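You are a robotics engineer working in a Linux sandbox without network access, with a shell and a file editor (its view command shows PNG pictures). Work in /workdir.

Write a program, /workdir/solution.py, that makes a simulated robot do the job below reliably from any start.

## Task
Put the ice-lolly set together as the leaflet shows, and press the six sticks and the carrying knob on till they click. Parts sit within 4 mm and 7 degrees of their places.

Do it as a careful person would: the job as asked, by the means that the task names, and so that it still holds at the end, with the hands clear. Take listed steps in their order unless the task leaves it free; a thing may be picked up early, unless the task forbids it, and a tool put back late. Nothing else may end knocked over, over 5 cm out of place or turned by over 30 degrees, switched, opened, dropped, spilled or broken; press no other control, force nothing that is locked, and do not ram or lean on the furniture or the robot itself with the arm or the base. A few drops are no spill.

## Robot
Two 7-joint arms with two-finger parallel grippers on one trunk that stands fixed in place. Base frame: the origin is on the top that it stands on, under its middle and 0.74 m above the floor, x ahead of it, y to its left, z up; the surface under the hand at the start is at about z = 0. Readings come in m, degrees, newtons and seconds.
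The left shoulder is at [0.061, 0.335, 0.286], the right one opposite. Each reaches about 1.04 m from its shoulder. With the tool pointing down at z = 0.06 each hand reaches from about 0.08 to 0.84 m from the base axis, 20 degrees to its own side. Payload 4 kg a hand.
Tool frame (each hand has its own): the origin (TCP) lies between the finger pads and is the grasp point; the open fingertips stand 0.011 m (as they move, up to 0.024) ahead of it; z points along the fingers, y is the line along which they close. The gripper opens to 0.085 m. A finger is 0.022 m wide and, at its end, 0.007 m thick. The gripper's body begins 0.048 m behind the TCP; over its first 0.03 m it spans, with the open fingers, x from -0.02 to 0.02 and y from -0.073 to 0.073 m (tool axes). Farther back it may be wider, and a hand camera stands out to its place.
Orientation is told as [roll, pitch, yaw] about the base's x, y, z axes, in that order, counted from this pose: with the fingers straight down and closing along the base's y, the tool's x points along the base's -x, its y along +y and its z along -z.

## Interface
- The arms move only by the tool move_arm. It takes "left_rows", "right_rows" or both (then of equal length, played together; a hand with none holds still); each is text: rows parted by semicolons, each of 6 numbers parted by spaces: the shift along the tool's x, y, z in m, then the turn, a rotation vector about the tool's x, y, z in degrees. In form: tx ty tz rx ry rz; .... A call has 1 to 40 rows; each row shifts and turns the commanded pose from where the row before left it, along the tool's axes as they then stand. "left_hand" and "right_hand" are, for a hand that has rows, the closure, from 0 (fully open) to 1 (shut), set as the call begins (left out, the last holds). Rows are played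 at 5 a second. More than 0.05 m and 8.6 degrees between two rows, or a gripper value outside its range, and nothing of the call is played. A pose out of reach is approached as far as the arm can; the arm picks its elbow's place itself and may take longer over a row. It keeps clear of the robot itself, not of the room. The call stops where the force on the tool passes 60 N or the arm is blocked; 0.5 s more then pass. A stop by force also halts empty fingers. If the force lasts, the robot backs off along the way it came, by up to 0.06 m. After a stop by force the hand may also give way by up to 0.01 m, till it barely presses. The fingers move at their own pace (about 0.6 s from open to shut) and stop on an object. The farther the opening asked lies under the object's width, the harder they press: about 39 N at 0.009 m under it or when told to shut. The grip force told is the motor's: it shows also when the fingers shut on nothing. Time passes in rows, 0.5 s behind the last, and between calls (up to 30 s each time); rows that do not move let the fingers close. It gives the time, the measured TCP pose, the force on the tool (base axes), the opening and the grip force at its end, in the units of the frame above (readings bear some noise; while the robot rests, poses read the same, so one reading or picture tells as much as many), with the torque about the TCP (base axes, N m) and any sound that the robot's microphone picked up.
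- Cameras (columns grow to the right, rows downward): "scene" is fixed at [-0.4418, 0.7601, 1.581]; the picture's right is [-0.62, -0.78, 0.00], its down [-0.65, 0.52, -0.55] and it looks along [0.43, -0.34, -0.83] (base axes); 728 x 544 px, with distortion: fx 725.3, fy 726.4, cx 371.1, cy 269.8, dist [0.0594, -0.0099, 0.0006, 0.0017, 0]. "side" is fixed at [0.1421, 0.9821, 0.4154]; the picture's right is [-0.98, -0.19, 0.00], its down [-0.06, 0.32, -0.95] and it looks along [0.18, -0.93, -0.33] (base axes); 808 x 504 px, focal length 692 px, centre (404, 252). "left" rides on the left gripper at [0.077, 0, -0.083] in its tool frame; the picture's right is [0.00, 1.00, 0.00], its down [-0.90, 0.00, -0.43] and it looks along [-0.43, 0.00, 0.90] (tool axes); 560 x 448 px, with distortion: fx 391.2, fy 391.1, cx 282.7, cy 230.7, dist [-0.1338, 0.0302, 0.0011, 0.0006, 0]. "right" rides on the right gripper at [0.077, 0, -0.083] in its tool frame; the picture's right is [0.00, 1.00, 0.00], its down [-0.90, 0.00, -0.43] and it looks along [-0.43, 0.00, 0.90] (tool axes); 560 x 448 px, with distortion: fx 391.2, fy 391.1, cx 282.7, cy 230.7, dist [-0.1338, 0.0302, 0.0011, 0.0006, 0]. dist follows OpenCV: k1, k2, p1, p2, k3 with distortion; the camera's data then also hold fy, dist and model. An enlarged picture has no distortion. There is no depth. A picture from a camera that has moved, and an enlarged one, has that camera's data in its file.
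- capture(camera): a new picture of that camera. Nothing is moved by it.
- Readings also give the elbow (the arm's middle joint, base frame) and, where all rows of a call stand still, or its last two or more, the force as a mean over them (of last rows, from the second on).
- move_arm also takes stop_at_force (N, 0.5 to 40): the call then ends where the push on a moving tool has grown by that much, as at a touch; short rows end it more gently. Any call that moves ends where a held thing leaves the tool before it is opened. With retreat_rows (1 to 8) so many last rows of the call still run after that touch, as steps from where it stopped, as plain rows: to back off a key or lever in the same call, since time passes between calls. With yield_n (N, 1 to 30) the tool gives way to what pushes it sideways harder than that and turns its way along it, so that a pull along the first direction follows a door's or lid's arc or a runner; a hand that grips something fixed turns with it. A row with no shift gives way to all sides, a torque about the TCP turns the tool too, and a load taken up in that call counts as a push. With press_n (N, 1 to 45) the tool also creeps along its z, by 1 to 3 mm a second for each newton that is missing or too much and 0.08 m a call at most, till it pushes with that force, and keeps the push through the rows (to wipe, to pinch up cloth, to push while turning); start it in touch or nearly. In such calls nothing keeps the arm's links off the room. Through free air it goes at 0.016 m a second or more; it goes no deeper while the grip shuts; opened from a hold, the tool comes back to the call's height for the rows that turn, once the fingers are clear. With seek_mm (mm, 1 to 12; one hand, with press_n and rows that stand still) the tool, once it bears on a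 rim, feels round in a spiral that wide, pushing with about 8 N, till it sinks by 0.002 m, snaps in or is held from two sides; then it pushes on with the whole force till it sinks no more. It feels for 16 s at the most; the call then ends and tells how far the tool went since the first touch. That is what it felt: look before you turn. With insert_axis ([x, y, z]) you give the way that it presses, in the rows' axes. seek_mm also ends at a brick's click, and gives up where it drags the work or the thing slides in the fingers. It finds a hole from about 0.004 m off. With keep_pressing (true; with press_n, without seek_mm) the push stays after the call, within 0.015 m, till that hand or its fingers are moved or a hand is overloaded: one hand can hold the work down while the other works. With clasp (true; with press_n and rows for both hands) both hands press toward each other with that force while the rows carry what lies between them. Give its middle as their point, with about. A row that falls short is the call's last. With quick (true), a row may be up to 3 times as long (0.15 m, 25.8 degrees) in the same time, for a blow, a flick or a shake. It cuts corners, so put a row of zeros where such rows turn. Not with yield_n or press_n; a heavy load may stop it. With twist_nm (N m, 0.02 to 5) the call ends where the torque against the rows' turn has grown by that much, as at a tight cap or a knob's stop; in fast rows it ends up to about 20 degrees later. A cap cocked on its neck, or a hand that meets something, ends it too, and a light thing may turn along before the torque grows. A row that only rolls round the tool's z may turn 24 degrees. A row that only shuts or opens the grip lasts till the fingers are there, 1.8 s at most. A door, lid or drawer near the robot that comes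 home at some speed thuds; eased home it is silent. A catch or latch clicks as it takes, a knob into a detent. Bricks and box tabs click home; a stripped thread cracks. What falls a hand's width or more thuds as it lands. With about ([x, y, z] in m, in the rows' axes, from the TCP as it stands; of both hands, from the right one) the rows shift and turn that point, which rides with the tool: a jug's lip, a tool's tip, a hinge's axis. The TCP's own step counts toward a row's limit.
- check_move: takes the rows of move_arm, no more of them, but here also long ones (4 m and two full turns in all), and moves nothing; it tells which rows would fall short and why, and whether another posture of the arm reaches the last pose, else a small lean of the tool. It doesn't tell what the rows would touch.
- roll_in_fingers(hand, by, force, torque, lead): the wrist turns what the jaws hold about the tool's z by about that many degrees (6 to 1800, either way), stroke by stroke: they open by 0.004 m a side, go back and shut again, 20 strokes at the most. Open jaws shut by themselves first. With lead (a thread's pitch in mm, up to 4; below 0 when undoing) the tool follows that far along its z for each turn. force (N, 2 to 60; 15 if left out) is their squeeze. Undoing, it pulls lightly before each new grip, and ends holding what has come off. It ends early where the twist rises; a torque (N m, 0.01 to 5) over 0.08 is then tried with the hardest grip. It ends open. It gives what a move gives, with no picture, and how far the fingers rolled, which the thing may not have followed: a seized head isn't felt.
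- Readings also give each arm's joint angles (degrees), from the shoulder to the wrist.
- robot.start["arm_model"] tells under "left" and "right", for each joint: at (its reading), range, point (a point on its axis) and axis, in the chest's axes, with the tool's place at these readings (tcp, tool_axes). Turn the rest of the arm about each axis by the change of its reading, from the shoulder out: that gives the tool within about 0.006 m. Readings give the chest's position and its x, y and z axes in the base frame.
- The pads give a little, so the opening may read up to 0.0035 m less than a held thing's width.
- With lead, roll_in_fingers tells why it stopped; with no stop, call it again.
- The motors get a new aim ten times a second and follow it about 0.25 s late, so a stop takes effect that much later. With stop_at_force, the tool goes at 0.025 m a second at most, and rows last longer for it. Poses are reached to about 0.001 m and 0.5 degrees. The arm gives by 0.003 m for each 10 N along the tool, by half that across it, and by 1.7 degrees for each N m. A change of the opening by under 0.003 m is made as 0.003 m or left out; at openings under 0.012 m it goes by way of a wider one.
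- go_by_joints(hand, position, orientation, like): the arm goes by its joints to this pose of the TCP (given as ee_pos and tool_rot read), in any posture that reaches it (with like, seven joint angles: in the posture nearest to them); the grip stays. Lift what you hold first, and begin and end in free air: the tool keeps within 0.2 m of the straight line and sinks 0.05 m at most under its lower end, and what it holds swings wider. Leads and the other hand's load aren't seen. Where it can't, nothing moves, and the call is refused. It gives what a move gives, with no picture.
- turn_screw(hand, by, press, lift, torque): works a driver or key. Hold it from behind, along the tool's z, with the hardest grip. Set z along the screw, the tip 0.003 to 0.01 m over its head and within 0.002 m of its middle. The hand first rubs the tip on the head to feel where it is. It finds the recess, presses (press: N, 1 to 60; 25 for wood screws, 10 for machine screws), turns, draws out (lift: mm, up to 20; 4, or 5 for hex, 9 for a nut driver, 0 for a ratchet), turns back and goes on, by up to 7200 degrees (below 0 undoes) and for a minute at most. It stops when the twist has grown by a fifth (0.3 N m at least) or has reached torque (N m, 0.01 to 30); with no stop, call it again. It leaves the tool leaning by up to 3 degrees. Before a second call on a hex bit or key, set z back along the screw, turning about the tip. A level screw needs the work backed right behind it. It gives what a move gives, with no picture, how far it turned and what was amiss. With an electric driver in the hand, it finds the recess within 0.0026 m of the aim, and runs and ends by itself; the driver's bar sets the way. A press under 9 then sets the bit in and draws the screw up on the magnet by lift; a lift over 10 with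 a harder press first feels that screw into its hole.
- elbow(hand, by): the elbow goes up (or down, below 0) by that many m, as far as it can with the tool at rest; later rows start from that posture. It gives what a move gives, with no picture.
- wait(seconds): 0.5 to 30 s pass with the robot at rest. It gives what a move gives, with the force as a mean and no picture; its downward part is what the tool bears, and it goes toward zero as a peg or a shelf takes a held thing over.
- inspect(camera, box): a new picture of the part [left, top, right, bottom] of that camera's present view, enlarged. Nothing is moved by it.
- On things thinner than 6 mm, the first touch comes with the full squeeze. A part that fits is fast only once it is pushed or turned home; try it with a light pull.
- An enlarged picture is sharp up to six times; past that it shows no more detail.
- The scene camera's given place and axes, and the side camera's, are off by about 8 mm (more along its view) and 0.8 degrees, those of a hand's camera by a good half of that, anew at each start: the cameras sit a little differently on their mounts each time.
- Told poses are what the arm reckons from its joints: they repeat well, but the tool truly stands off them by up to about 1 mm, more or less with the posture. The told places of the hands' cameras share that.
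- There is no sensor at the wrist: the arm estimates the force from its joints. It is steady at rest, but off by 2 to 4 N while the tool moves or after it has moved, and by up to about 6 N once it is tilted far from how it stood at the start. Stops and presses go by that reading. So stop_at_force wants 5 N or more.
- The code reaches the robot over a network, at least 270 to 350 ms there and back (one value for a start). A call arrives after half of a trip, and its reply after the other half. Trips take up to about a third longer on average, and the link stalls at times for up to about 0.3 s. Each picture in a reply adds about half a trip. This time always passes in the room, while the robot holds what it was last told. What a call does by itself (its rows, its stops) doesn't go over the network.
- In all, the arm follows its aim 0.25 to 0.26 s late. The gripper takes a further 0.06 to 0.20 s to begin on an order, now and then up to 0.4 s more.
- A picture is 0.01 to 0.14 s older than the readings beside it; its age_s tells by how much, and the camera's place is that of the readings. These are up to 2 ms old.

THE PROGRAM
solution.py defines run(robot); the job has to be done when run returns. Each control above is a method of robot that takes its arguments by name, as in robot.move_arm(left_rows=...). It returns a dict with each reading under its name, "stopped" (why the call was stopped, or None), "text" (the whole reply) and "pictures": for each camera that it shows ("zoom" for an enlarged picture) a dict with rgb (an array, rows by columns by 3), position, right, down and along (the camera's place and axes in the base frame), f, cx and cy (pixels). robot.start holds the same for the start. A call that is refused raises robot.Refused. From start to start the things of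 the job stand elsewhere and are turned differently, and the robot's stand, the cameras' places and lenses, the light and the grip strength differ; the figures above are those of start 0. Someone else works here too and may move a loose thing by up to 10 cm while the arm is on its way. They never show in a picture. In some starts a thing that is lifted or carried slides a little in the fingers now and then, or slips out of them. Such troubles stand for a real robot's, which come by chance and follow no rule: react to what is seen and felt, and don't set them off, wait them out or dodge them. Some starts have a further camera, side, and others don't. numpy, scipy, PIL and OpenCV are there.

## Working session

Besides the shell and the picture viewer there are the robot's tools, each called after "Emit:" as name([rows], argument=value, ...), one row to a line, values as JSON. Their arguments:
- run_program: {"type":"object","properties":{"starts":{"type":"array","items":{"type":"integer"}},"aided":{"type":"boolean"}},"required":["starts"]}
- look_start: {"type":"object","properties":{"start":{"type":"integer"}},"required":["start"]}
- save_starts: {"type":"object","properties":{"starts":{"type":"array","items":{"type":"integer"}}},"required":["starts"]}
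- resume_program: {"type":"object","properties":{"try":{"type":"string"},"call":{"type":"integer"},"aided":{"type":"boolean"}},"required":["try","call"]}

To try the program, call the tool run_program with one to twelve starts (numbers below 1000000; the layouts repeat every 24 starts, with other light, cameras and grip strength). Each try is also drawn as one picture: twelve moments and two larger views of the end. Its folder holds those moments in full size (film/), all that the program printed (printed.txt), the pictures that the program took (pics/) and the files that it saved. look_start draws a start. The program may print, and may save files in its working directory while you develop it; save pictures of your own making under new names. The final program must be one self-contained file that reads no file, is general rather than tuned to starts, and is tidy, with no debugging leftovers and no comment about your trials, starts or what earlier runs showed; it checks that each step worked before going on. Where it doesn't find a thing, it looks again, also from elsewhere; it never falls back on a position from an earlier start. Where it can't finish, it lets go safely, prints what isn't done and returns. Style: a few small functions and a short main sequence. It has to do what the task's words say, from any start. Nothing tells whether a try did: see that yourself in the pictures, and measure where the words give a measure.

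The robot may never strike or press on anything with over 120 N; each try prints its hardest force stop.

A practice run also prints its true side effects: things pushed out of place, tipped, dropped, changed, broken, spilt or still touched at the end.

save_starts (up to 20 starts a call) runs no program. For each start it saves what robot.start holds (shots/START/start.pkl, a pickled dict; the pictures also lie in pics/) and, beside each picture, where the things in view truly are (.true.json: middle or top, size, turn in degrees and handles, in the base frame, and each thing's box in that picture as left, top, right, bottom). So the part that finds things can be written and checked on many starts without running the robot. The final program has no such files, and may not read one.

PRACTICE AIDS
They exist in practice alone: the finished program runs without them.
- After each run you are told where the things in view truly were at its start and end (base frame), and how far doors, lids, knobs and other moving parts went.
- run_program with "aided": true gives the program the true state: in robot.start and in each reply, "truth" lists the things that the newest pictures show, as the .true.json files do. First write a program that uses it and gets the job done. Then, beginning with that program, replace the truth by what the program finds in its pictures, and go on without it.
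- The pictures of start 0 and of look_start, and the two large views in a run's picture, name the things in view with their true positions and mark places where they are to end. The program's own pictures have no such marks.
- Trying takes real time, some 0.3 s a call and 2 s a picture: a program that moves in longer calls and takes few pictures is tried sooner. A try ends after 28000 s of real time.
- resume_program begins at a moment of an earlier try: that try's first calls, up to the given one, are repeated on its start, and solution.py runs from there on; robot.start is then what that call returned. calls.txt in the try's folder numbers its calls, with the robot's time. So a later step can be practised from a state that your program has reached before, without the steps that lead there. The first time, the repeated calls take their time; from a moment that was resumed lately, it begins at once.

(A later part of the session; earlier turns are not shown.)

```bash
cd /workdir; ls; wc -l src/*; cat src/a_geometry.py src/b_kinds.py
```

```text
dev
pics
runs
shots
solution.py
src
start0
tab.py
v
  166 src/a_geometry.py
   71 src/b_kinds.py
  273 src/b_vision.py
  190 src/c_arm.py
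  137 src/d_cell.py
  297 src/e_job.py
 1134 total
"""Put the ice-lolly set together: rack on the stand, six moulds, six sticks, carrying knob.

Lengths are in mm and angles in degrees; a pose is a 4 x 4 matrix. Things are found by fitting
their outlines to the hand cameras' pictures. A part that lies on its side is picked up with one
hand and passed to the other, which can then set it in upright.
"""
from functools import cached_property, lru_cache
from itertools import product

import cv2
import numpy as np
from numpy.linalg import inv, norm
from scipy.spatial import ConvexHull
from scipy.spatial.transform import Rotation


class Setback(Exception):
    """A step did not work out; it may be tried again after a fresh look."""


# ---------------------------------------------------------------- poses and shapes

def frame(x=0, y=0, z=0, roll=0, pitch=0, yaw=0):
    pose = np.eye(4)
    pose[:3, :3] = Rotation.from_euler('xyz', [roll, pitch, yaw], degrees=True).as_matrix()
    pose[:3, 3] = x, y, z
    return pose


def motion(step):
    """The pose for a shift and a rotation vector."""
    pose = frame(*step[:3])
    pose[:3, :3] = Rotation.from_rotvec(step[3:], degrees=True).as_matrix()
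    return pose


def step_between(start, end):
    """The shift and the rotation vector from one pose to another, in the axes of the first."""
    change = inv(start) @ end
    return np.r_[change[:3, 3], Rotation.from_matrix(change[:3, :3]).as_rotvec(degrees=True)]


def apply(pose, points):
    return np.asarray(points) @ pose[:3, :3].T + pose[:3, 3]


def unit(vectors):
    return vectors / (norm(vectors, axis=-1, keepdims=True) + 1e-12)


def oval(a, b, z, at=(0, 0), power=3.5, count=24):
    angles = np.arange(count) * 2 * np.pi / count
    cos, sin = np.cos(angles), np.sin(angles)
    scale = (abs(cos) ** power + abs(sin) ** power) ** (-1 / power)
    return np.c_[at[0] + a * cos * scale, at[1] + b * sin * scale, np.full(count, z)]


def circle(radius, z, at=(0, 0), count=20):
    return oval(radius, radius, z, at, 2, count)


def loft(rings, solid=True):
    """Edges (two ends, two face normals) and convex pieces of the skin over a row of rings."""
    rings = np.array(rings, float)
    ahead = np.roll(rings, -1, 1)
    faces = unit(np.cross(ahead[1:] - rings[:-1], rings[1:] - ahead[:-1]))
    axis = unit(np.cross(rings[0], ahead[0]).sum(0))
    lid = np.broadcast_to(axis, rings[:1].shape)
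    skin = np.concatenate([-lid, faces, lid])
    around = np.stack([rings, ahead, skin[:-1], skin[1:]], 2)
    along = np.stack([rings[:-1], rings[1:], faces, np.roll(faces, 1, 1)], 2)
    pieces = [rings[i:i + 2].reshape(-1, 3) for i in range(len(rings) - 1)
              if solid and (rings[i + 1] - rings[i]).mean(0) @ axis > 0.1]
    return np.concatenate([around, along]).reshape(-1, 4, 3), pieces


def box(xs, ys, zs):
    (x0, x1), (y0, y1) = sorted(xs), sorted(ys)
    return loft([[(x0, y0, z), (x1, y0, z), (x1, y1, z), (x0, y1, z)] for z in sorted(zs)])


def prism(outline, half, pose=np.eye(4)):
    """A plate of half that thickness along y, with an anticlockwise outline in x and z."""
    return loft([apply(pose, [(x, y, z) for x, z in outline]) for y in (half, -half)])


def hole(ring):
    """The rim of an opening in a level face."""
    edges = loft([ring - [0, 0, 1], ring], solid=False)[0][len(ring):2 * len(ring)]
    edges[:, 2] *= -1
    return edges, []


class Shape:
    """Points along a body's edges, and the convex pieces that fill it."""

    def __init__(self, parts, spacing=2.0):
        edges = np.concatenate([edges for edges, _ in parts])
        counts = np.maximum(1, np.round(norm(edges[:, 1] - edges[:, 0], axis=1) / spacing)).astype(int)
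        share = np.concatenate([(np.arange(count) + 0.5) / count for count in counts])[:, None]
        start, end, self.face, self.other_face = np.repeat(edges, counts, 0).transpose(1, 0, 2)
        self.points, self.tangents = start + share * (end - start), unit(end - start)
        self.sharp = (self.face * self.other_face).sum(1) < 0.85
        self.pieces = [piece for _, pieces in parts for piece in pieces]
        hulls = [np.unique(ConvexHull(piece).equations.round(4), axis=0) for piece in self.pieces]
        self.planes = np.concatenate(hulls)
        self.first_planes = np.cumsum([0] + [len(hull) for hull in hulls[:-1]])
        corners = np.concatenate(self.pieces)
        self.centre = (corners.min(0) + corners.max(0)) / 2
        self.radius = norm(corners - self.centre, axis=1).max()
        self.probes = self.points[np.unique((self.points / 4).round(), axis=0, return_index=True)[1]]

    def distance(self, points):
        heights = points @ self.planes[:, :3].T + self.planes[:, 3]
        return np.maximum.reduceat(heights, self.first_planes, 1).min(1)

    def hides(self, points, eye, margin):
        """Which lines of sight run through the shape, grown by the margin."""
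        depth = margin - points @ self.planes[:, :3].T - self.planes[:, 3]
        slope = (eye - points) @ self.planes[:, :3].T + 1e-9
        enter = np.maximum.reduceat(np.where(slope < 0, depth / slope, 0), self.first_planes, 1)
        leave = np.minimum.reduceat(np.where(slope > 0, depth / slope, 1), self.first_planes, 1)
        return (np.maximum(enter, 0) < np.minimum(leave, 1)).any(1)

    def outline(self, eye, most=400):
        """Indices of the edge points that show from there."""
        sight = eye - self.points
        front, other_front = (sight * self.face).sum(1) > 0, (sight * self.other_face).sum(1) > 0
        index = np.flatnonzero((front != other_front) | (front & self.sharp))
        index = index[::1 + len(index) // most]
        return index[~self.hides(self.points[index], eye, -0.15)]


class Body:
    """A shape at a pose; the things of the job also have a kind."""

    def __init__(self, shape, pose=np.eye(4), kind=None):
        self.shape, self.pose, self.kind = shape, pose, kind

    @property
    def centre(self):
        return apply(self.pose, self.shape.centre)

    def at(self, pose):
        return Body(self.shape, pose, self.kind)

    def distance(self, points):
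        return self.shape.distance(apply(inv(self.pose), points))

    def gap(self, other):
        return min(a.distance(apply(b.pose, b.shape.probes)).min() for a, b in ((self, other), (other, self)))


def lowest(bodies):
    return min(apply(body.pose, body.shape.probes)[:, 2].min() for body in bodies)


def clearance(bodies, obstacles, enough):
    """The least gap between two groups of bodies, but no more than enough."""
    for body, obstacle in product(bodies, obstacles):
        small, large = sorted((body, obstacle), key=lambda each: each.shape.radius)
        if large.distance(small.centre[None])[0] - small.shape.radius < enough:
            enough = min(enough, body.gap(obstacle))
    return enough


# ---------------------------------------------------------------- the things of the job

class Kind:
    """A sort of thing: its shape and colour, the poses in which it rests, and a height on its axis that shows."""

    def __init__(self, name, colour, parts, mark, rests=(np.eye(4),), turns=(0, 180)):
        self.name, self.colour, self.mark, self.rests, self.turns = name, colour, (0, 0, mark), rests, turns
        self.shape = Shape(parts)
        self.large = self.shape.radius > 100


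def stand_parts():
    parts = [box((-120, 120), (-65, 65), (0, 5))]
    for side in (1, -1):
        parts += [box((-120, 120), (side * 61.5, side * 64.5), (5, 13.5)),
                  box((side * 102, side * 114), (-29, 29), (5, 84))]
    return parts + [loft([circle(r, z, peg, 12) for r, z in ((4, 84), (4, 96), (2.7, 98))]) for peg in PEGS]


def rack_parts():
    return ([box((-120, 120), (-62, 62), (0, 6)),
             loft([circle(r, z) for r, z in ((10, 6), (10, 26), (5, 26), (5, 37.3), (4.1, 38))])]
            + [hole(oval(21.9, 12.35, 6, slot)) for slot in SLOTS]
            + [hole(oval(4.63, 4.63, 6, peg, 20, 8)) for peg in PEGS])


def mould_parts():
    rings = (16.2, 8.4, 0), (20.8, 11.8, 70), (24.5, 13.45, 70), (24.5, 13.45, 86)
    return [loft([oval(*ring) for ring in rings]), hole(oval(19.15, 10.5, 86))]


def stick_parts(half_handle):
    rings = (15.25, 7.7, -5), (16.9, 8.5, -3), (16.9, 8.5, 0), (24.25, 13.25, 0), (24.25, 13.25, 3.8)
    handle = half_handle + [(-x, z) for x, z in half_handle[-2::-1]]
    return [loft([oval(*ring) for ring in rings]), box((-4.5, 4.5), (-1.2, 1.2), (-54, -5)), prism(handle, 4.7)]


def knob_parts():
    return [loft([circle(r, z) for r, z in ((8.9, 0), (8.9, 14), (6.4, 45.8), (14, 45.8), (14, 57.7), (9.1, 62))])]


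def leaflet_parts():
    edges, pieces = prism([(0, 0), (192, 0), (152, 265)], 210)
    return [(edges[(edges[:, 2:, 0] < -0.5).any(1)], pieces)]


def block_parts(height):
    holes = [hole(oval(20, 11, height, at)) for at in product((-75, 0, 75), (-31, 31))]
    return [box((-112, 112), (-58, 58), (0, height))] + holes


PEGS = list(product((-108, 108), (-18, 18)))
SLOTS = list(product((0, -66, 66), (-40, 40)))
GREEN_HANDLE = [(8, 3.8), (8.6, 16.3), (15.4, 27.4), (7, 23.9), (7.75, 36.2), (3, 30.8), (0, 40.5)]
WHITE_HANDLE = [(7.85, 3.8), (8.9, 15.7), (12.9, 26.1), (9.4, 35.2), (0, 39)]
MOULD_RESTS = frame(z=4), frame(y=43, z=8.4, roll=86), frame(x=-43, z=16, pitch=83)
STICK_RESTS = frame(z=62), frame(z=13, roll=102), frame(z=13, roll=78)
KNOB_RESTS = frame(z=30), frame(), frame(y=31, z=9, roll=84)

STAND = Kind('stand', 'blue', stand_parts(), 5)
LEAFLET = Kind('leaflet', 'white', leaflet_parts(), 5, turns=(-20, 20))
MOULD_BLOCK = Kind('mould block', 'wood', block_parts(36), 36)
STICK_BLOCK = Kind('stick block', 'wood', block_parts(62) + [box((-97, -53), (-115, -58), (0, 30))], 62, turns=(0, 360))
RACK = Kind('rack', 'white', rack_parts(), 6, (frame(z=18), frame()))
YELLOW_MOULD = Kind('yellow mould', 'yellow', mould_parts(), 43, MOULD_RESTS)
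PINK_MOULD = Kind('pink mould', 'pink', mould_parts(), 43, MOULD_RESTS)
GREEN_STICK = Kind('green stick', 'green', stick_parts(GREEN_HANDLE), 4, STICK_RESTS)
WHITE_STICK = Kind('white stick', 'white', stick_parts(WHITE_HANDLE), 4, STICK_RESTS)
KNOB = Kind('knob', 'blue', knob_parts(), 31, KNOB_RESTS, (0, 1))
```

```bash
cd /workdir; cat src/b_vision.py
```

```text
# ---------------------------------------------------------------- seeing

# hue from, hue to, saturation from, saturation to
COLOURS = {'blue': (175, 225, 0.25, 1), 'green': (85, 165, 0.25, 1), 'pink': (315, 368, 0.25, 1),
           'yellow': (35, 62, 0.5, 1), 'wood': (20, 40, 0.25, 0.85), 'white': (0, 360, 0, 0.2)}
BEARINGS = 12
LIKELY = 0.25  # the least support for a thing to count as seen
TABLE = (40, 720), (-560, 680)
# How far a fit may stray from its guess: three shifts and three turns.
LEVEL = np.array([30, 30, 0.01, 0.01, 0.01, 10])
RESTING = np.array([10, 10, 3, 3, 3, 10])
ASSEMBLY_SLACK = np.array([3, 3, 0.3, 0.01, 0.01, 2])
IN_HAND = np.array([4, 1, 4, 1.5, 5, 2.5])
CLOSE_UP = np.array([4, 4, 1.5, 2, 2, 6])
OFFERED = np.array([3, 3, 3, 1.5, 1.5, 1.5])
IN_SLOT = np.array([0.7, 0.7, 0.2, 0.2, 0.2, 1.5])
CAMERA_SLACK = np.array([6, 6, 8, 1, 1, 1])


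def grown(image, radius):
    return cv2.dilate(image, cv2.getStructuringElement(cv2.MORPH_ELLIPSE, (2 * radius + 1, 2 * radius + 1)))


class View:
    """A picture of a hand camera, with what is needed to lay shapes over it."""

    def __init__(self, picture, arm):
        self.arm, self.picture, self.maps = arm, picture, {}
        self.told = frame(*np.array(picture['position']) * 1000)
        self.told[:3, :3] = Rotation.from_matrix(np.c_[picture['right'], picture['down'], picture['along']]).as_matrix()
        self.size = np.array(picture['rgb'].shape[1::-1])
        self.image = cv2.GaussianBlur(np.sqrt(picture['rgb'].astype(np.float32) / 255), (0, 0), 0.8)
        other = arm.cell.partner(arm)
        self.blockers = arm.bodies()[:1] + other.bodies()

    @property
    def pose(self):
        return self.told @ self.arm.camera_error

    @property
    def eye(self):
        return self.pose[:3, 3]

    def project(self, points):
        seen, lens = apply(inv(self.pose), points), self.picture
        x, y = (seen[..., i] / np.maximum(seen[..., 2], 1) for i in (0, 1))
        k1, k2, p1, p2 = lens['dist'][:4]
        square = np.minimum(x * x + y * y, 1.5)
        scale = 1 + k1 * square + k2 * square ** 2
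        column = lens['f'] * (x * scale + 2 * p1 * x * y + p2 * (square + 2 * x * x)) + lens['cx']
        row = lens['fy'] * (y * scale + 2 * p2 * x * y + p1 * (square + 2 * y * y)) + lens['cy']
        return np.stack([column, row], -1) - 0.5

    def shows(self, points, others):
        """Which points lie in the picture with nothing in front of them."""
        pixels = self.project(points)
        shown = ((pixels > 4) & (pixels < self.size - 5)).all(1)
        sight = unit(points - self.eye)
        for body in self.blockers + others:
            towards = body.centre - self.eye
            near = np.flatnonzero(shown & (norm(np.cross(sight, towards), axis=1) < body.shape.radius + 2))
            if len(near):
                local = inv(body.pose)
                shown[near] = ~body.shape.hides(apply(local, points[near]), apply(local, self.eye), 1.2)
        return shown

    def sample(self, image, pixels, *layer):
        whole = np.minimum(np.maximum((pixels + 0.5).astype(np.int32), 0), self.size - 1)
        return image[(*layer, whole[..., 1], whole[..., 0])]

    @cached_property
    def hsv(self):
        rgb = self.image ** 2
        greys = rgb[(rgb.min(2) > 0.7 * rgb.max(2)) & (abs(rgb.max(2) - 0.55) < 0.35)]
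        cast = np.median(greys, 0) if len(greys) > 2000 else np.ones(3, np.float32)
        return cv2.cvtColor(rgb * (cast.mean() / cast), cv2.COLOR_RGB2HSV)

    def near_colour(self, colour, radius):
        if (colour, radius) not in self.maps:
            hue, saturation, value = cv2.split(self.hsv)
            low, high, pale, full = COLOURS[colour]
            mask = ((hue - low) % 360 <= high - low) & (saturation >= pale) & (saturation <= full)
            mask &= value > (0.25 if colour == 'white' else 0.1)
            self.maps[colour, radius] = grown(mask.astype(np.uint8), radius)
        return self.maps[colour, radius]

    @cached_property
    def edges(self):
        """For each bearing across an edge, how surely there is such an edge at each pixel (0 to 1)."""
        right, down = (cv2.Sobel(self.image, cv2.CV_32F, *order, scale=1 / 8) for order in ((1, 0), (0, 1)))
        xx, xy, yy = (cv2.GaussianBlur((a * b).sum(2), (0, 0), 1) for a, b in ((right, right), (right, down), (down, down)))
        angles = np.arange(BEARINGS, dtype=np.float32)[:, None, None] * 2 * np.pi / BEARINGS
        agreement = ((xx - yy) * np.cos(angles) + 2 * xy * np.sin(angles)) / (xx + yy + 1e-9)
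        return np.clip((np.sqrt(xx + yy) - 0.003) / 0.008, 0, 1) * np.clip(agreement, 0, 1) ** 2

    @cached_property
    def unhidden(self):
        """The pixels that the fingers leave free, without the picture's border."""
        mask = np.pad(np.ones(self.size[::-1] - 2, np.uint8), 1)
        fingers = self.blockers[0]
        for piece in fingers.shape.pieces:
            cv2.fillConvexPoly(mask, cv2.convexHull(self.project(apply(fingers.pose, piece)).astype(np.int32)), 0)
        return cv2.erode(mask, np.ones((7, 7)))

    def response(self, kind):
        """The edges next to the kind's colour, spread so that a rough guess meets them."""
        key, radius = ('response', kind.colour, kind.large), 4 if kind.large else 2
        if key not in self.maps:
            layers = self.edges * (self.near_colour(kind.colour, 2) & self.unhidden)
            layers = np.array([cv2.blur(grown(layer, radius), (2 * radius + 1,) * 2) for layer in layers])
            self.maps[key] = layers - 0.5 * layers.mean(0)
        return self.maps[key]

    def promising(self, kind):
        """Where the kind might be: on its colour and, if small, among edges that run both ways."""
        if kind.large and kind is not RACK:
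            return self.near_colour(kind.colour, 9)
        layers = np.array([cv2.blur(layer, (41, 41)) for layer in self.response(kind).clip(0)])
        return np.minimum(layers, np.roll(layers, BEARINGS // 2, 0)).max(0) > 0.025

    def bearings(self, points, tangents):
        along = self.project(points + tangents) - self.project(points)
        return np.round(np.arctan2(along[:, 0], -along[:, 1]) * BEARINGS / np.pi).astype(int) % BEARINGS

    def outline(self, body, most=400):
        index = body.shape.outline(apply(inv(body.pose), self.eye), most)
        return apply(body.pose, body.shape.points[index]), body.shape.tangents[index] @ body.pose[:3, :3].T

    def match(self, body, others, reach):
        """For each edge point that shows: the way across the edge, the distance to the picture's edge, a weight."""
        points, tangents = self.outline(body)
        shown = self.shows(points, others)
        if shown.sum() < 5:
            return np.zeros((0, 3)), np.zeros((0, 3)), *np.zeros((3, 0))
        points, across = points[shown], unit(np.cross(points - self.eye, tangents))[shown]
        pixels = self.project(points)
        along = unit(self.project(points + tangents[shown]) - pixels)
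        normal = along[:, ::-1] * [1, -1]
        scale = ((self.project(points + across) - pixels) * normal).sum(1)
        radius = max(2, round(reach * np.median(abs(scale))))
        offsets = np.arange(-radius - 1, radius + 1.1, 0.5)
        lines = (pixels[:, None] + offsets[:, None] * normal[:, None]).astype(np.float32)
        profile = sum(cv2.remap(self.image, lines + np.float32(shift * along[:, None]), None, cv2.INTER_LINEAR)
                      for shift in (-1.5, 0, 1.5)) / 3
        slope = norm(profile[:, 2:] - profile[:, :-2], axis=2)
        before, here, after = slope[:, :-2], slope[:, 1:-1], slope[:, 2:]
        merit = np.sqrt(here) * ((here > before) & (here >= after)) * np.exp(-(offsets[2:-2] / radius) ** 2)
        trust = self.sample(self.edges, lines[:, 2:-2], self.bearings(points, tangents[shown])[:, None])
        trust *= self.sample(self.near_colour(body.kind.colour, 3), lines[:, 2:-2])
        merit *= trust
        best = np.arange(len(points)), merit.argmax(1)
        shift = 0.25 * (before - after)[best] / np.minimum((before - 2 * here + after)[best], -1e-9)
        weight = trust[best] * (merit[best] > 0)
        return points, across, (offsets[2:-2][best[1]] + np.clip(shift, -0.5, 0.5)) / scale, abs(scale), weight


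def fit(body, views, others, slack, reaches, pivot=None, calibrate=False):
    """The body moved so that its edges lie on those of the pictures; may also mend the camera's place."""
    pivot = frame(*body.centre) if pivot is None else pivot
    guess, state = inv(pivot) @ body.pose, np.zeros(12)
    stiffness = np.r_[slack, CAMERA_SLACK if calibrate else np.full(6, 1e-6)] ** -2.0
    for reach in reaches:
        equations = []
        for view in views:
            points, across, misfit, scale, weight = view.match(body, others, reach)
            rows = [np.c_[across @ at[:3, :3], np.radians(np.cross(points - at[:3, 3], across) @ at[:3, :3])]
                    for at in (pivot @ frame(*state[:3]), view.pose)]
            equations.append(np.c_[np.c_[rows[0], -rows[1], misfit] * scale[:, None], weight,
                                   np.maximum(0.5, reach * scale / 4)])
        equations = np.concatenate(equations)
        rows, (misfit, weight, spread) = equations[:, :12], equations[:, 12:].T
        step = np.zeros(12)
        for _ in range(4):
            trusted = rows.T * weight / (1 + ((misfit - rows @ step) / spread) ** 2) / (4 * spread) ** 2
            step = np.linalg.solve(trusted @ rows + np.diag(stiffness), trusted @ misfit - stiffness * state)
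        state += step
        body = body.at(pivot @ motion(state[:6]) @ guess)
        if calibrate:
            views[0].arm.camera_error = views[0].arm.camera_error @ motion(step[6:])
    return body


def support(body, views, others):
    """The share of the body's edges that the pictures bear out, for the direction that fares worst."""
    found, shown = np.zeros(3), np.zeros(3)
    for view in views:
        points, across, misfit, scale, weight = view.match(body, others, 2.5)
        if len(points) > len(view.outline(body)[0]) / 5:
            shares = (across @ body.pose[:3, :3]) ** 2
            found += np.sqrt(weight) / (1 + (misfit / np.maximum(0.7, 1.1 / scale)) ** 4) @ shares
            shown += shares.sum(0)
    return (found / (shown + 15))[np.argsort(shown)[1:]].min()


def plausible(body, others):
    """Whether the body could be there: not inside another thing, and not afloat."""
    upright = body.pose[2, 2] > 0.9
    rivals = [other for other in others if other.kind and not (upright and other.kind in (MOULD_BLOCK, STICK_BLOCK))]
    if any(other.distance(body.centre[None])[0] < 0 for other in rivals) or clearance([body], rivals, 0) < -4:
        return False
    return body.kind.large or lowest([body]) < 6 or clearance([body], others, 5) < 5


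def guesses(kind, rest, views, others, region, most):
    """Rough poses at which the kind, resting like that, has its outline on edges of its colour."""
    stride = 8 if kind.large else 4
    spots = np.stack(np.meshgrid(*(np.arange(*limits, stride) for limits in region), [0.0]), -1).reshape(-1, 3)
    marks = spots + apply(rest, kind.mark)
    shown = np.array([view.shows(marks, others) for view in views])
    likely = shown & [view.sample(view.promising(kind), view.project(marks)) > 0 for view in views]
    keep = likely.any(0) & (2 * likely.sum(0) >= shown.sum(0))
    spots, shown = spots[keep], shown[:, keep]
    tiles = np.unique(spots[:, :2] // (16 * stride), axis=0, return_inverse=True)[1].ravel()
    turns = kind.turns if rest[2, 2] > 0.99 else (0, 360)
    width = norm(apply(rest, kind.shape.points)[:, :2], axis=1).max()
    results = []
    for tile, yaw in product(np.unique(tiles), np.arange(*turns, 100 * stride / width)):
        group, turned = spots[tiles == tile], frame(yaw=yaw) @ rest
        middle, total, count = group.mean(0), 0, 30
        for view, sees in zip(views, shown[:, tiles == tile]):
            if sees.any():
                points, tangents = view.outline(Body(kind.shape, frame(*middle) @ turned), 80)
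                pixels = view.project(points + (group - middle)[:, None])
                counted = view.sample(view.unhidden, pixels) * sees[:, None]
                total += (view.sample(view.response(kind), pixels, view.bearings(points, tangents)) * counted).sum(1)
                count += counted.sum(1)
        results.append((np.max(total / count), frame(*group[np.argmax(total / count)]) @ turned))
    chosen = []
    for _, pose in sorted(results, key=lambda result: -result[0]):
        if len(chosen) < most and not any(alike(pose, other.pose, 3 * stride, 12) for other in chosen):
            chosen.append(Body(kind.shape, pose, kind))
    return chosen


def alike(pose, other, shift, turn):
    step = step_between(pose, other)
    return norm(step[:3]) < shift and norm(step[3:]) < turn


def find(kind, views, others, most, rests, region=TABLE):
    """Up to so many things of the kind, among other things that are known."""
    slack, reaches = (LEVEL, (10, 7, 4, 2, 1.5)) if kind.large else (RESTING, (5, 4, 3, 2, 1.5))
    fitted = [fit(guess, views, others, slack, reaches)
              for rest in rests for guess in guesses(kind, rest, views, others, region, 4 + 4 * most)]
    found = []
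    for body in sorted(fitted, key=lambda body: -support(body, views, others)):
        if len(found) < most and plausible(body, others + found) and support(body, views, others + found) > LIKELY:
            found.append(body)
    return found


def refit(body, views, others, slack, pivot=None):
    """The best of several fits from around the body's last known pose, or None if it is not seen there."""
    pivot = frame(*body.centre) if pivot is None else pivot
    nudges = [np.zeros(6)] + [sign * np.eye(6)[i] * min(1.5 * slack[i], 5 if i < 3 else 9)
                              for i in np.flatnonzero(slack >= 3) for sign in (1, -1)]
    fits = [fit(body.at(pivot @ motion(nudge) @ inv(pivot) @ body.pose), views, others, slack,
                (4, 3, 2, 1.2, 0.8), pivot) for nudge in nudges]
    scores = [support(each, views, others) - 0.02 * nudge.any() for each, nudge in zip(fits, nudges)]
    return fits[np.argmax(scores)] if max(scores) > LIKELY else None


def table_edge(views, others, axis, places, span):
    """Where along the axis the table ends: at the longest straight edge across it."""
    scores = np.zeros(len(places))
    for (i, place), view in product(enumerate(places), views):
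        points = np.zeros((60, 3))
        points[:, axis], points[:, 1 - axis] = place, np.linspace(*span, 60)
        strength = view.sample(view.edges, view.project(points), view.bearings(points, np.eye(3)[1 - axis]))
        scores[i] += strength[view.shows(points, others)].sum()
    return places[np.argmax(scores)]
```

```bash
cd /workdir; cat src/c_arm.py src/d_cell.py
```

```text
# ---------------------------------------------------------------- arms

UPPER_ARM, FOREARM, WRIST = 420.8, 314.4, 309.5
FULL_OPENING = 85.3
TOOL_DOWN = np.diag([-1.0, 1, -1, 1])
CAMERA_IN_TOOL = frame(77, 0, -83, pitch=-25.5) @ frame(yaw=90)
JOINT_SIGNS = {'left': [-1, 1, 1, 1, 1, 1, 1], 'right': [1, 1, -1, 1, -1, 1, -1]}
JOINT_LOW, JOINT_HIGH = [-100, -60, -1, 15, -95, 18, -160], [100, 110, 1, 141, 95, 112, 160]
LIMBS = [Shape([loft([circle(50, z, count=8) for z in (-45, length + 45)])], 25) for length in (UPPER_ARM, FOREARM)]
WRIST_SHAPE = Shape([loft([circle(r, z, count=8) for r, z in ((49, -355), (49, -200), (40, -140), (40, -95))]),
                     box((30, 84), (-42, 42), (-170, -140)), box((-56, -30), (-24, 24), (-119, -80)),
                     prism([(38, -126), (74, -115), (100, -102), (90, -80), (62, -94), (38, -114)], 14)], 8)


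def fingertip(opening):
    """How far the fingertips stand ahead of the TCP."""
    return np.sqrt(57.5 ** 2 - (opening / 2 - 5.5) ** 2) - 33


@lru_cache(None)
def finger_shape(opening):
    tip, half = fingertip(opening), opening / 2
    link = [(8, -92), (62 + half / 4, -92), (66 + half / 4, -75), (half + 33, tip - 42), (half + 15, tip - 34),
            (half, tip - 37), (8, -48)]
    parts = [box((-15, 15), (-9, 9), (-92, -48))]
    for side in (1, -1):
        parts += [box((-11, 11), (side * half, side * (half + 7)), (tip - 38, tip)),
                  box((-9, 9), (side * (half + 7), side * (half + 14)), (tip - 37, tip - 6)),
                  prism(link, 19, frame(yaw=90 * side))]
    return Shape(parts, 4)


def pointing(start, end):
    """A pose at start whose z axis runs to end."""
    x, y, z = end - start
    return frame(*start, pitch=np.degrees(np.arctan2(np.hypot(x, y), z)), yaw=np.degrees(np.arctan2(y, x)))


def straight(start, end, stride=48, turn=8.3):
    """Poses along a straight line, near enough to each other to be rows."""
    step = step_between(start, end)
    count = int(max(norm(step[:3]) / stride, norm(step[3:]) / turn)) + 1
    return [start @ motion(step * (i + 1) / count) for i in range(count)]


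class Arm:
    """One arm with its gripper and camera. All its moves keep the elbow up and the wrist bent."""

    def __init__(self, cell, side):
        self.cell, self.side = cell, side
        self.outward = 1 if side == 'left' else -1
        self.shoulder = np.array([60, 330 * self.outward, 285.7])
        self.home = frame(330, 410 * self.outward, 270, yaw=180) @ TOOL_DOWN
        self.camera_error = np.eye(4)
        self.held = None  # the part in the fingers, with its pose in the tool's frame

    def read(self, name):
        return np.array(self.cell.reply[f'{self.side}_{name}'], float)

    @property
    def pose(self):
        return frame(*self.read('ee_pos') * 1000, *self.read('tool_rot')) @ TOOL_DOWN

    @property
    def opening(self):
        return float(self.read('width')) * 1000

    def joints_for(self, pose):
        """The joint angles that put the tool there, whether or not they are in range."""
        x, y, z = apply(pose, (0, 0, -WRIST)) - self.shoulder
        span = np.clip(norm([x, y, z]), UPPER_ARM - FOREARM + 1, UPPER_ARM + FOREARM - 1)
        bend = np.arccos((span ** 2 - UPPER_ARM ** 2 - FOREARM ** 2) / (2 * UPPER_ARM * FOREARM))
        lean = np.arctan2(np.hypot(x, y), z) - np.arcsin(FOREARM * np.sin(bend) / span)
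        swing, lean, bend = np.degrees([np.arctan2(y, x), lean, bend])
        wrist = inv(frame(pitch=lean + bend, yaw=swing)) @ pose @ frame(yaw=180)
        return np.r_[swing, lean, 0, bend, Rotation.from_matrix(wrist[:3, :3]).as_euler('ZYZ', degrees=True)]

    def links_at(self, joints):
        """The poses of the upper arm, the forearm and the tool."""
        upper = frame(*self.shoulder, pitch=joints[1], yaw=joints[0])
        fore = upper @ frame(z=UPPER_ARM, pitch=joints[3])
        hand = fore @ frame(z=FOREARM, pitch=joints[5], yaw=joints[4])
        return upper, fore, hand @ frame(z=WRIST, yaw=joints[6] + 180)

    def reaches(self, *poses):
        return all(np.all((JOINT_LOW < joints) & (joints < JOINT_HIGH)) for joints in map(self.joints_for, poses))

    def bodies(self, pose=None, opening=None):
        """The arm's bodies as they stand, or as they would with the tool at that pose."""
        if pose is None:
            pose, elbow = self.pose, self.read('elbow') * 1000
        else:
            elbow = self.links_at(self.joints_for(pose))[1][:3, 3]
        return [Body(finger_shape(round(self.opening if opening is None else opening)), pose),
                Body(WRIST_SHAPE, pose), Body(LIMBS[0], pointing(self.shoulder, elbow)),
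                Body(LIMBS[1], pointing(elbow, apply(pose, (0, 0, -WRIST))))]

    def load(self, pose=None):
        """The held part, if any, where it is with the tool at that pose."""
        return [self.held.at((self.pose if pose is None else pose) @ self.held.pose)] if self.held else []

    def play(self, poses, opening=None, **options):
        """Take the tool through these poses; gives the reply."""
        rows = [step_between(a, b) / [1000, 1000, 1000, 1, 1, 1] for a, b in zip([self.pose] + poses, poses)]
        if opening is not None:
            options[f'{self.side}_hand'] = float(np.clip((FULL_OPENING - opening) / 86, 0, 1))
        for first in range(0, len(rows), 40):
            options[f'{self.side}_rows'] = ';'.join(' '.join(f'{value:.5f}' for value in row)
                                                    for row in rows[first:first + 40])
            if self.cell.call('move_arm', **options)['stopped']:
                break
        return self.cell.reply

    def follow(self, poses, opening=None):
        """A move through free air."""
        stopped = self.play(poses, opening)['stopped']
        if stopped:
            raise Setback(f'the {self.side} arm was stopped: {stopped}')

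    def slide(self, goal, opening=None, stride=30):
        self.follow(straight(self.pose, goal, stride), opening)

    def sweep(self, stops):
        """Poses through the stops, with the joints turning evenly between them."""
        path = []
        for start, end in zip(stops, stops[1:]):
            first, last = self.joints_for(start), self.joints_for(end)
            for count in range(len(straight(start, end)), 200):
                leg = [self.links_at(joints)[2] for joints in np.linspace(first, last, count + 1)]
                if all(len(straight(a, b)) == 1 for a, b in zip(leg, leg[1:])):
                    break
            path += leg[1:] if norm(last - first) > 0.01 else []
        return path

    def travel(self, goal, opening=None):
        """Go to a pose by the lowest way that keeps clear of everything."""
        start, obstacles = self.pose, self.cell.obstacles(self)
        wide = max(self.opening, opening or 0)

        def room(pose):
            return clearance(self.bodies(pose, wide) + self.load(pose), obstacles, 25)

        def raised(pose, floor):
            return frame(z=max(0, floor - lowest(self.bodies(pose, wide)[:2] + self.load(pose)))) @ pose

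        ends, best = (room(start), room(goal)), (-np.inf, None)
        floors = [0] * int(norm(step_between(start, goal)) < 50) + [115, 150, 185, 220]
        for via, floor in product(([], [self.home]), floors):
            stops = [start, raised(start, floor), *via, raised(goal, floor), goal]
            if not self.reaches(*(stop for stop in stops[1:-1] if not np.allclose(stop, start))):
                continue
            path = self.sweep(stops)
            spare = min([room(pose) - min(22, *(end - 2 + norm(pose[:3, 3] - at[:3, 3]) / 8
                                                for end, at in zip(ends, (start, goal))))
                         for pose in path] + [0])
            best = max(best, (spare, path), key=lambda option: option[0])
            if spare == 0:
                break
        if best[0] < -15:
            raise Setback(f'the {self.side} arm has no clear way')
        self.follow(best[1] + [goal], opening)
        if self.bodies(self.pose)[3].pose[2, 3] - self.read('elbow')[2] * 1000 > 12:
            self.cell.call('elbow', hand=self.side, by=0.1)

    def open_to(self, opening):
        self.play([self.pose], opening)

    def grip(self, body, width):
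        """Shut the fingers on a part of that width."""
        self.open_to(0)
        if not -5 < self.opening - width < 3:
            self.open_to(width + 12)
            raise Setback(f'the {self.side} hand missed the {body.kind.name}')
        self.held = body.at(inv(self.pose) @ body.pose)

    def go_home(self):
        if norm(step_between(self.pose, self.home)) > 5:
            self.travel(self.home)

    def reset_posture(self):
        """Go home by the joints, which undoes any twist that the arm has taken on."""
        rotation = Rotation.from_matrix((self.home @ TOOL_DOWN)[:3, :3])
        self.cell.call('go_by_joints', hand=self.side, position=(self.home[:3, 3] / 1000).tolist(),
                       orientation=rotation.as_euler('xyz', degrees=True).tolist(),
                       like=(self.joints_for(self.home) * JOINT_SIGNS[self.side]).tolist())

    def capture(self):
        return View(self.cell.robot.capture(camera=self.side)['pictures'][self.side], self)


# ---------------------------------------------------------------- the table and what is on it

PART_COUNTS = {RACK: 1, YELLOW_MOULD: 3, PINK_MOULD: 3, KNOB: 1, GREEN_STICK: 3, WHITE_STICK: 3}
# Places on the table to look at, with the hand's yaw and outward tilt.
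SURVEY = {'left': [((480, 420), 180, 20), ((240, 450), 190, 0), ((200, 190), 150, 0), ((480, 170), 170, 20)],
          'right': [((480, -330), 180, 20), ((230, -350), 180, 0), ((200, -90), 210, 0), ((480, -80), 190, 20)]}


def viewpoint(point, distance, yaw, tilt):
    """The tool pose from which the camera has the point in the middle of its picture."""
    pose = frame(yaw=yaw) @ TOOL_DOWN @ frame(pitch=tilt)
    return frame(*(point - apply(pose @ CAMERA_IN_TOOL, (0, 0, distance)))) @ pose


def room(front, right):
    """The walls, the cabinet on the front wall and the robot's mast."""
    return [Body(Shape([box(*limits)], 60)) for limits in (
        ((front, front + 99), (-700, 800), (0, 999)), ((-200, 800), (right - 99, right), (0, 999)),
        ((front - 230, front), (-700, 800), (680, 999)), ((-150, 75), (-60, 60), (0, 300)),
        ((-200, 40), (-60, 60), (300, 999)), ((15, 105), (285, 375), (0, 290)), ((15, 105), (-375, -285), (0, 290)))]


class Cell:
    """The robot and what it knows of its table."""

    def __init__(self, robot):
        self.robot, self.reply = robot, robot.start
        self.arms = [Arm(self, 'right'), Arm(self, 'left')]
        self.room = room(640, -500)
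        self.stand = None
        self.fixtures = []  # the leaflet, the blocks, the board under the rack
        self.loose = []     # parts that wait on the table
        self.built = []     # parts in their places, with their poses in the stand's frame
        self.surveys = 0

    def call(self, name, **arguments):
        try:
            self.reply = getattr(self.robot, name)(**arguments)
        except self.robot.Refused as refusal:
            raise Setback(f'{name} was refused: {refusal}') from refusal
        return self.reply

    def partner(self, arm):
        return self.arms[arm is self.arms[0]]

    def assembly(self):
        return [self.stand] + [part.at(self.stand.pose @ part.pose) for part in self.built] if self.stand else []

    def things(self, without=None):
        return [body for body in self.assembly() + self.fixtures + self.loose if body is not without]

    def obstacles(self, arm):
        other = self.partner(arm)
        return self.room + self.things() + other.bodies() + ([] if arm.held else other.load())

    def look(self, arm, point, distance, yaw, tilt):
        arm.travel(viewpoint(np.array(point), distance, yaw, tilt), None if arm.held else FULL_OPENING)
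        return arm.capture()

    def survey_with(self, arm):
        """Pictures of the arm's half of the table, each time from somewhat other places."""
        shift, turn = [((0, 0), 0), ((-20, 45), 20), ((10, -45), -20)][self.surveys % 3]
        return [self.look(arm, (*np.add(point, shift), 0), 385, yaw + turn, tilt)
                for point, yaw, tilt in SURVEY[arm.side]]

    def calibrate(self, arm, views):
        """Find the stand, and from pictures all round it the true place of the arm's camera."""
        rough = [fit(guess, [view], [], LEVEL, (10, 6, 4)) for view in views[2:]
                 for guess in guesses(STAND, np.eye(4), [view], [], TABLE, 1)]
        if not rough:
            raise Setback('the stand is not in sight')
        centre = max(rough, key=lambda body: max(support(body, [view], []) for view in views)).pose[:3, 3]
        close = [self.look(arm, centre + (0, 0, 40), 310, 180 + turn * arm.outward, tilt)
                 for turn, tilt in ((0, 18), (55, 5), (-45, -5), (-100, 10))]
        starts = guesses(STAND, np.eye(4), close[:1], [], TABLE, 1)
        for guess in starts:
            self.stand = fit(guess, views + close, [], LEVEL, (14, 14, 10, 10, 7, 5, 3, 2, 1.5, 1.5, 1), calibrate=True)
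        if not starts or min(support(self.stand, [view], []) for view in close) < LIKELY:
            arm.camera_error = np.eye(4)
            raise Setback(f'the {arm.side} camera could not be calibrated')
        if self.stand.pose[0, 1] < 0:
            self.stand = self.stand.at(self.stand.pose @ frame(yaw=180))

    def explore(self):
        """Calibrate both cameras, then find the room, the fixtures and the parts."""
        views = []
        for arm in self.arms:
            views += self.survey_with(arm)
            self.calibrate(arm, views[-4:])
            arm.go_home()
        x, y = self.stand.pose[:2, 3]
        self.fixtures = []
        for kind, region in ((LEAFLET, ((x + 90, x + 240), (y - 120, y + 120))), (STICK_BLOCK, TABLE), (MOULD_BLOCK, TABLE)):
            found = find(kind, views, self.things(), 1, kind.rests, region)
            if not found:
                raise Setback(f'the {kind.name} was not found')
            self.fixtures += found
        self.room = room(table_edge(views, self.things(), 0, np.arange(600, 780), (-450, 600)) + 2,
                         table_edge(views, self.things(), 1, np.arange(-660, -480), (100, 620)) - 5)
        self.take_stock(views)
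        self.fixtures += [Body(Shape([box((-120, 120), (-62, 62), (-rack.pose[2, 3], -2))], 4), rack.pose)
                          for rack in self.loose if rack.kind is RACK and rack.pose[2, 3] > 5]

    def survey(self):
        """Look over the whole table again."""
        self.surveys += 1
        views = []
        for arm in self.arms:
            self.partner(arm).go_home()
            views += self.survey_with(arm)
        self.locate_assembly(views, search=True)
        self.take_stock(views)

    def take_stock(self, views):
        """Keep the loose parts that are still there, and search for the others."""
        self.loose = [found for part in self.loose if (found := refit(part, views, self.things(part), RESTING))]
        for kind, count in PART_COUNTS.items():
            known = self.loose + self.built + [arm.held for arm in self.arms if arm.held]
            missing = count - sum(part.kind is kind for part in known)
            if missing > 0:
                self.loose += find(kind, views, self.things(), missing, kind.rests)

    def locate_assembly(self, views, search=False):
        """Bring the assembly's pose up to date, by the rack once that is on and else by the stand."""
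        bodies = self.assembly()
        anchor = bodies[min(1, len(self.built))]
        others = [body for body in bodies if body is not anchor] + self.fixtures + self.loose
        others += [body for arm in self.arms for body in arm.load()]
        found = refit(anchor, views, others, ASSEMBLY_SLACK)
        if not found and search:
            found = next(iter(find(anchor.kind, views, self.fixtures, 1, [frame(z=anchor.pose[2, 3])])), None)
        if not found:
            raise Setback(f'the {anchor.kind.name} is not where it was')
        turn = 180 if found.pose[:3, 0] @ anchor.pose[:3, 0] < 0 else 0
        self.stand = self.stand.at(found.pose @ frame(yaw=turn) @ inv(anchor.pose) @ self.stand.pose)
```

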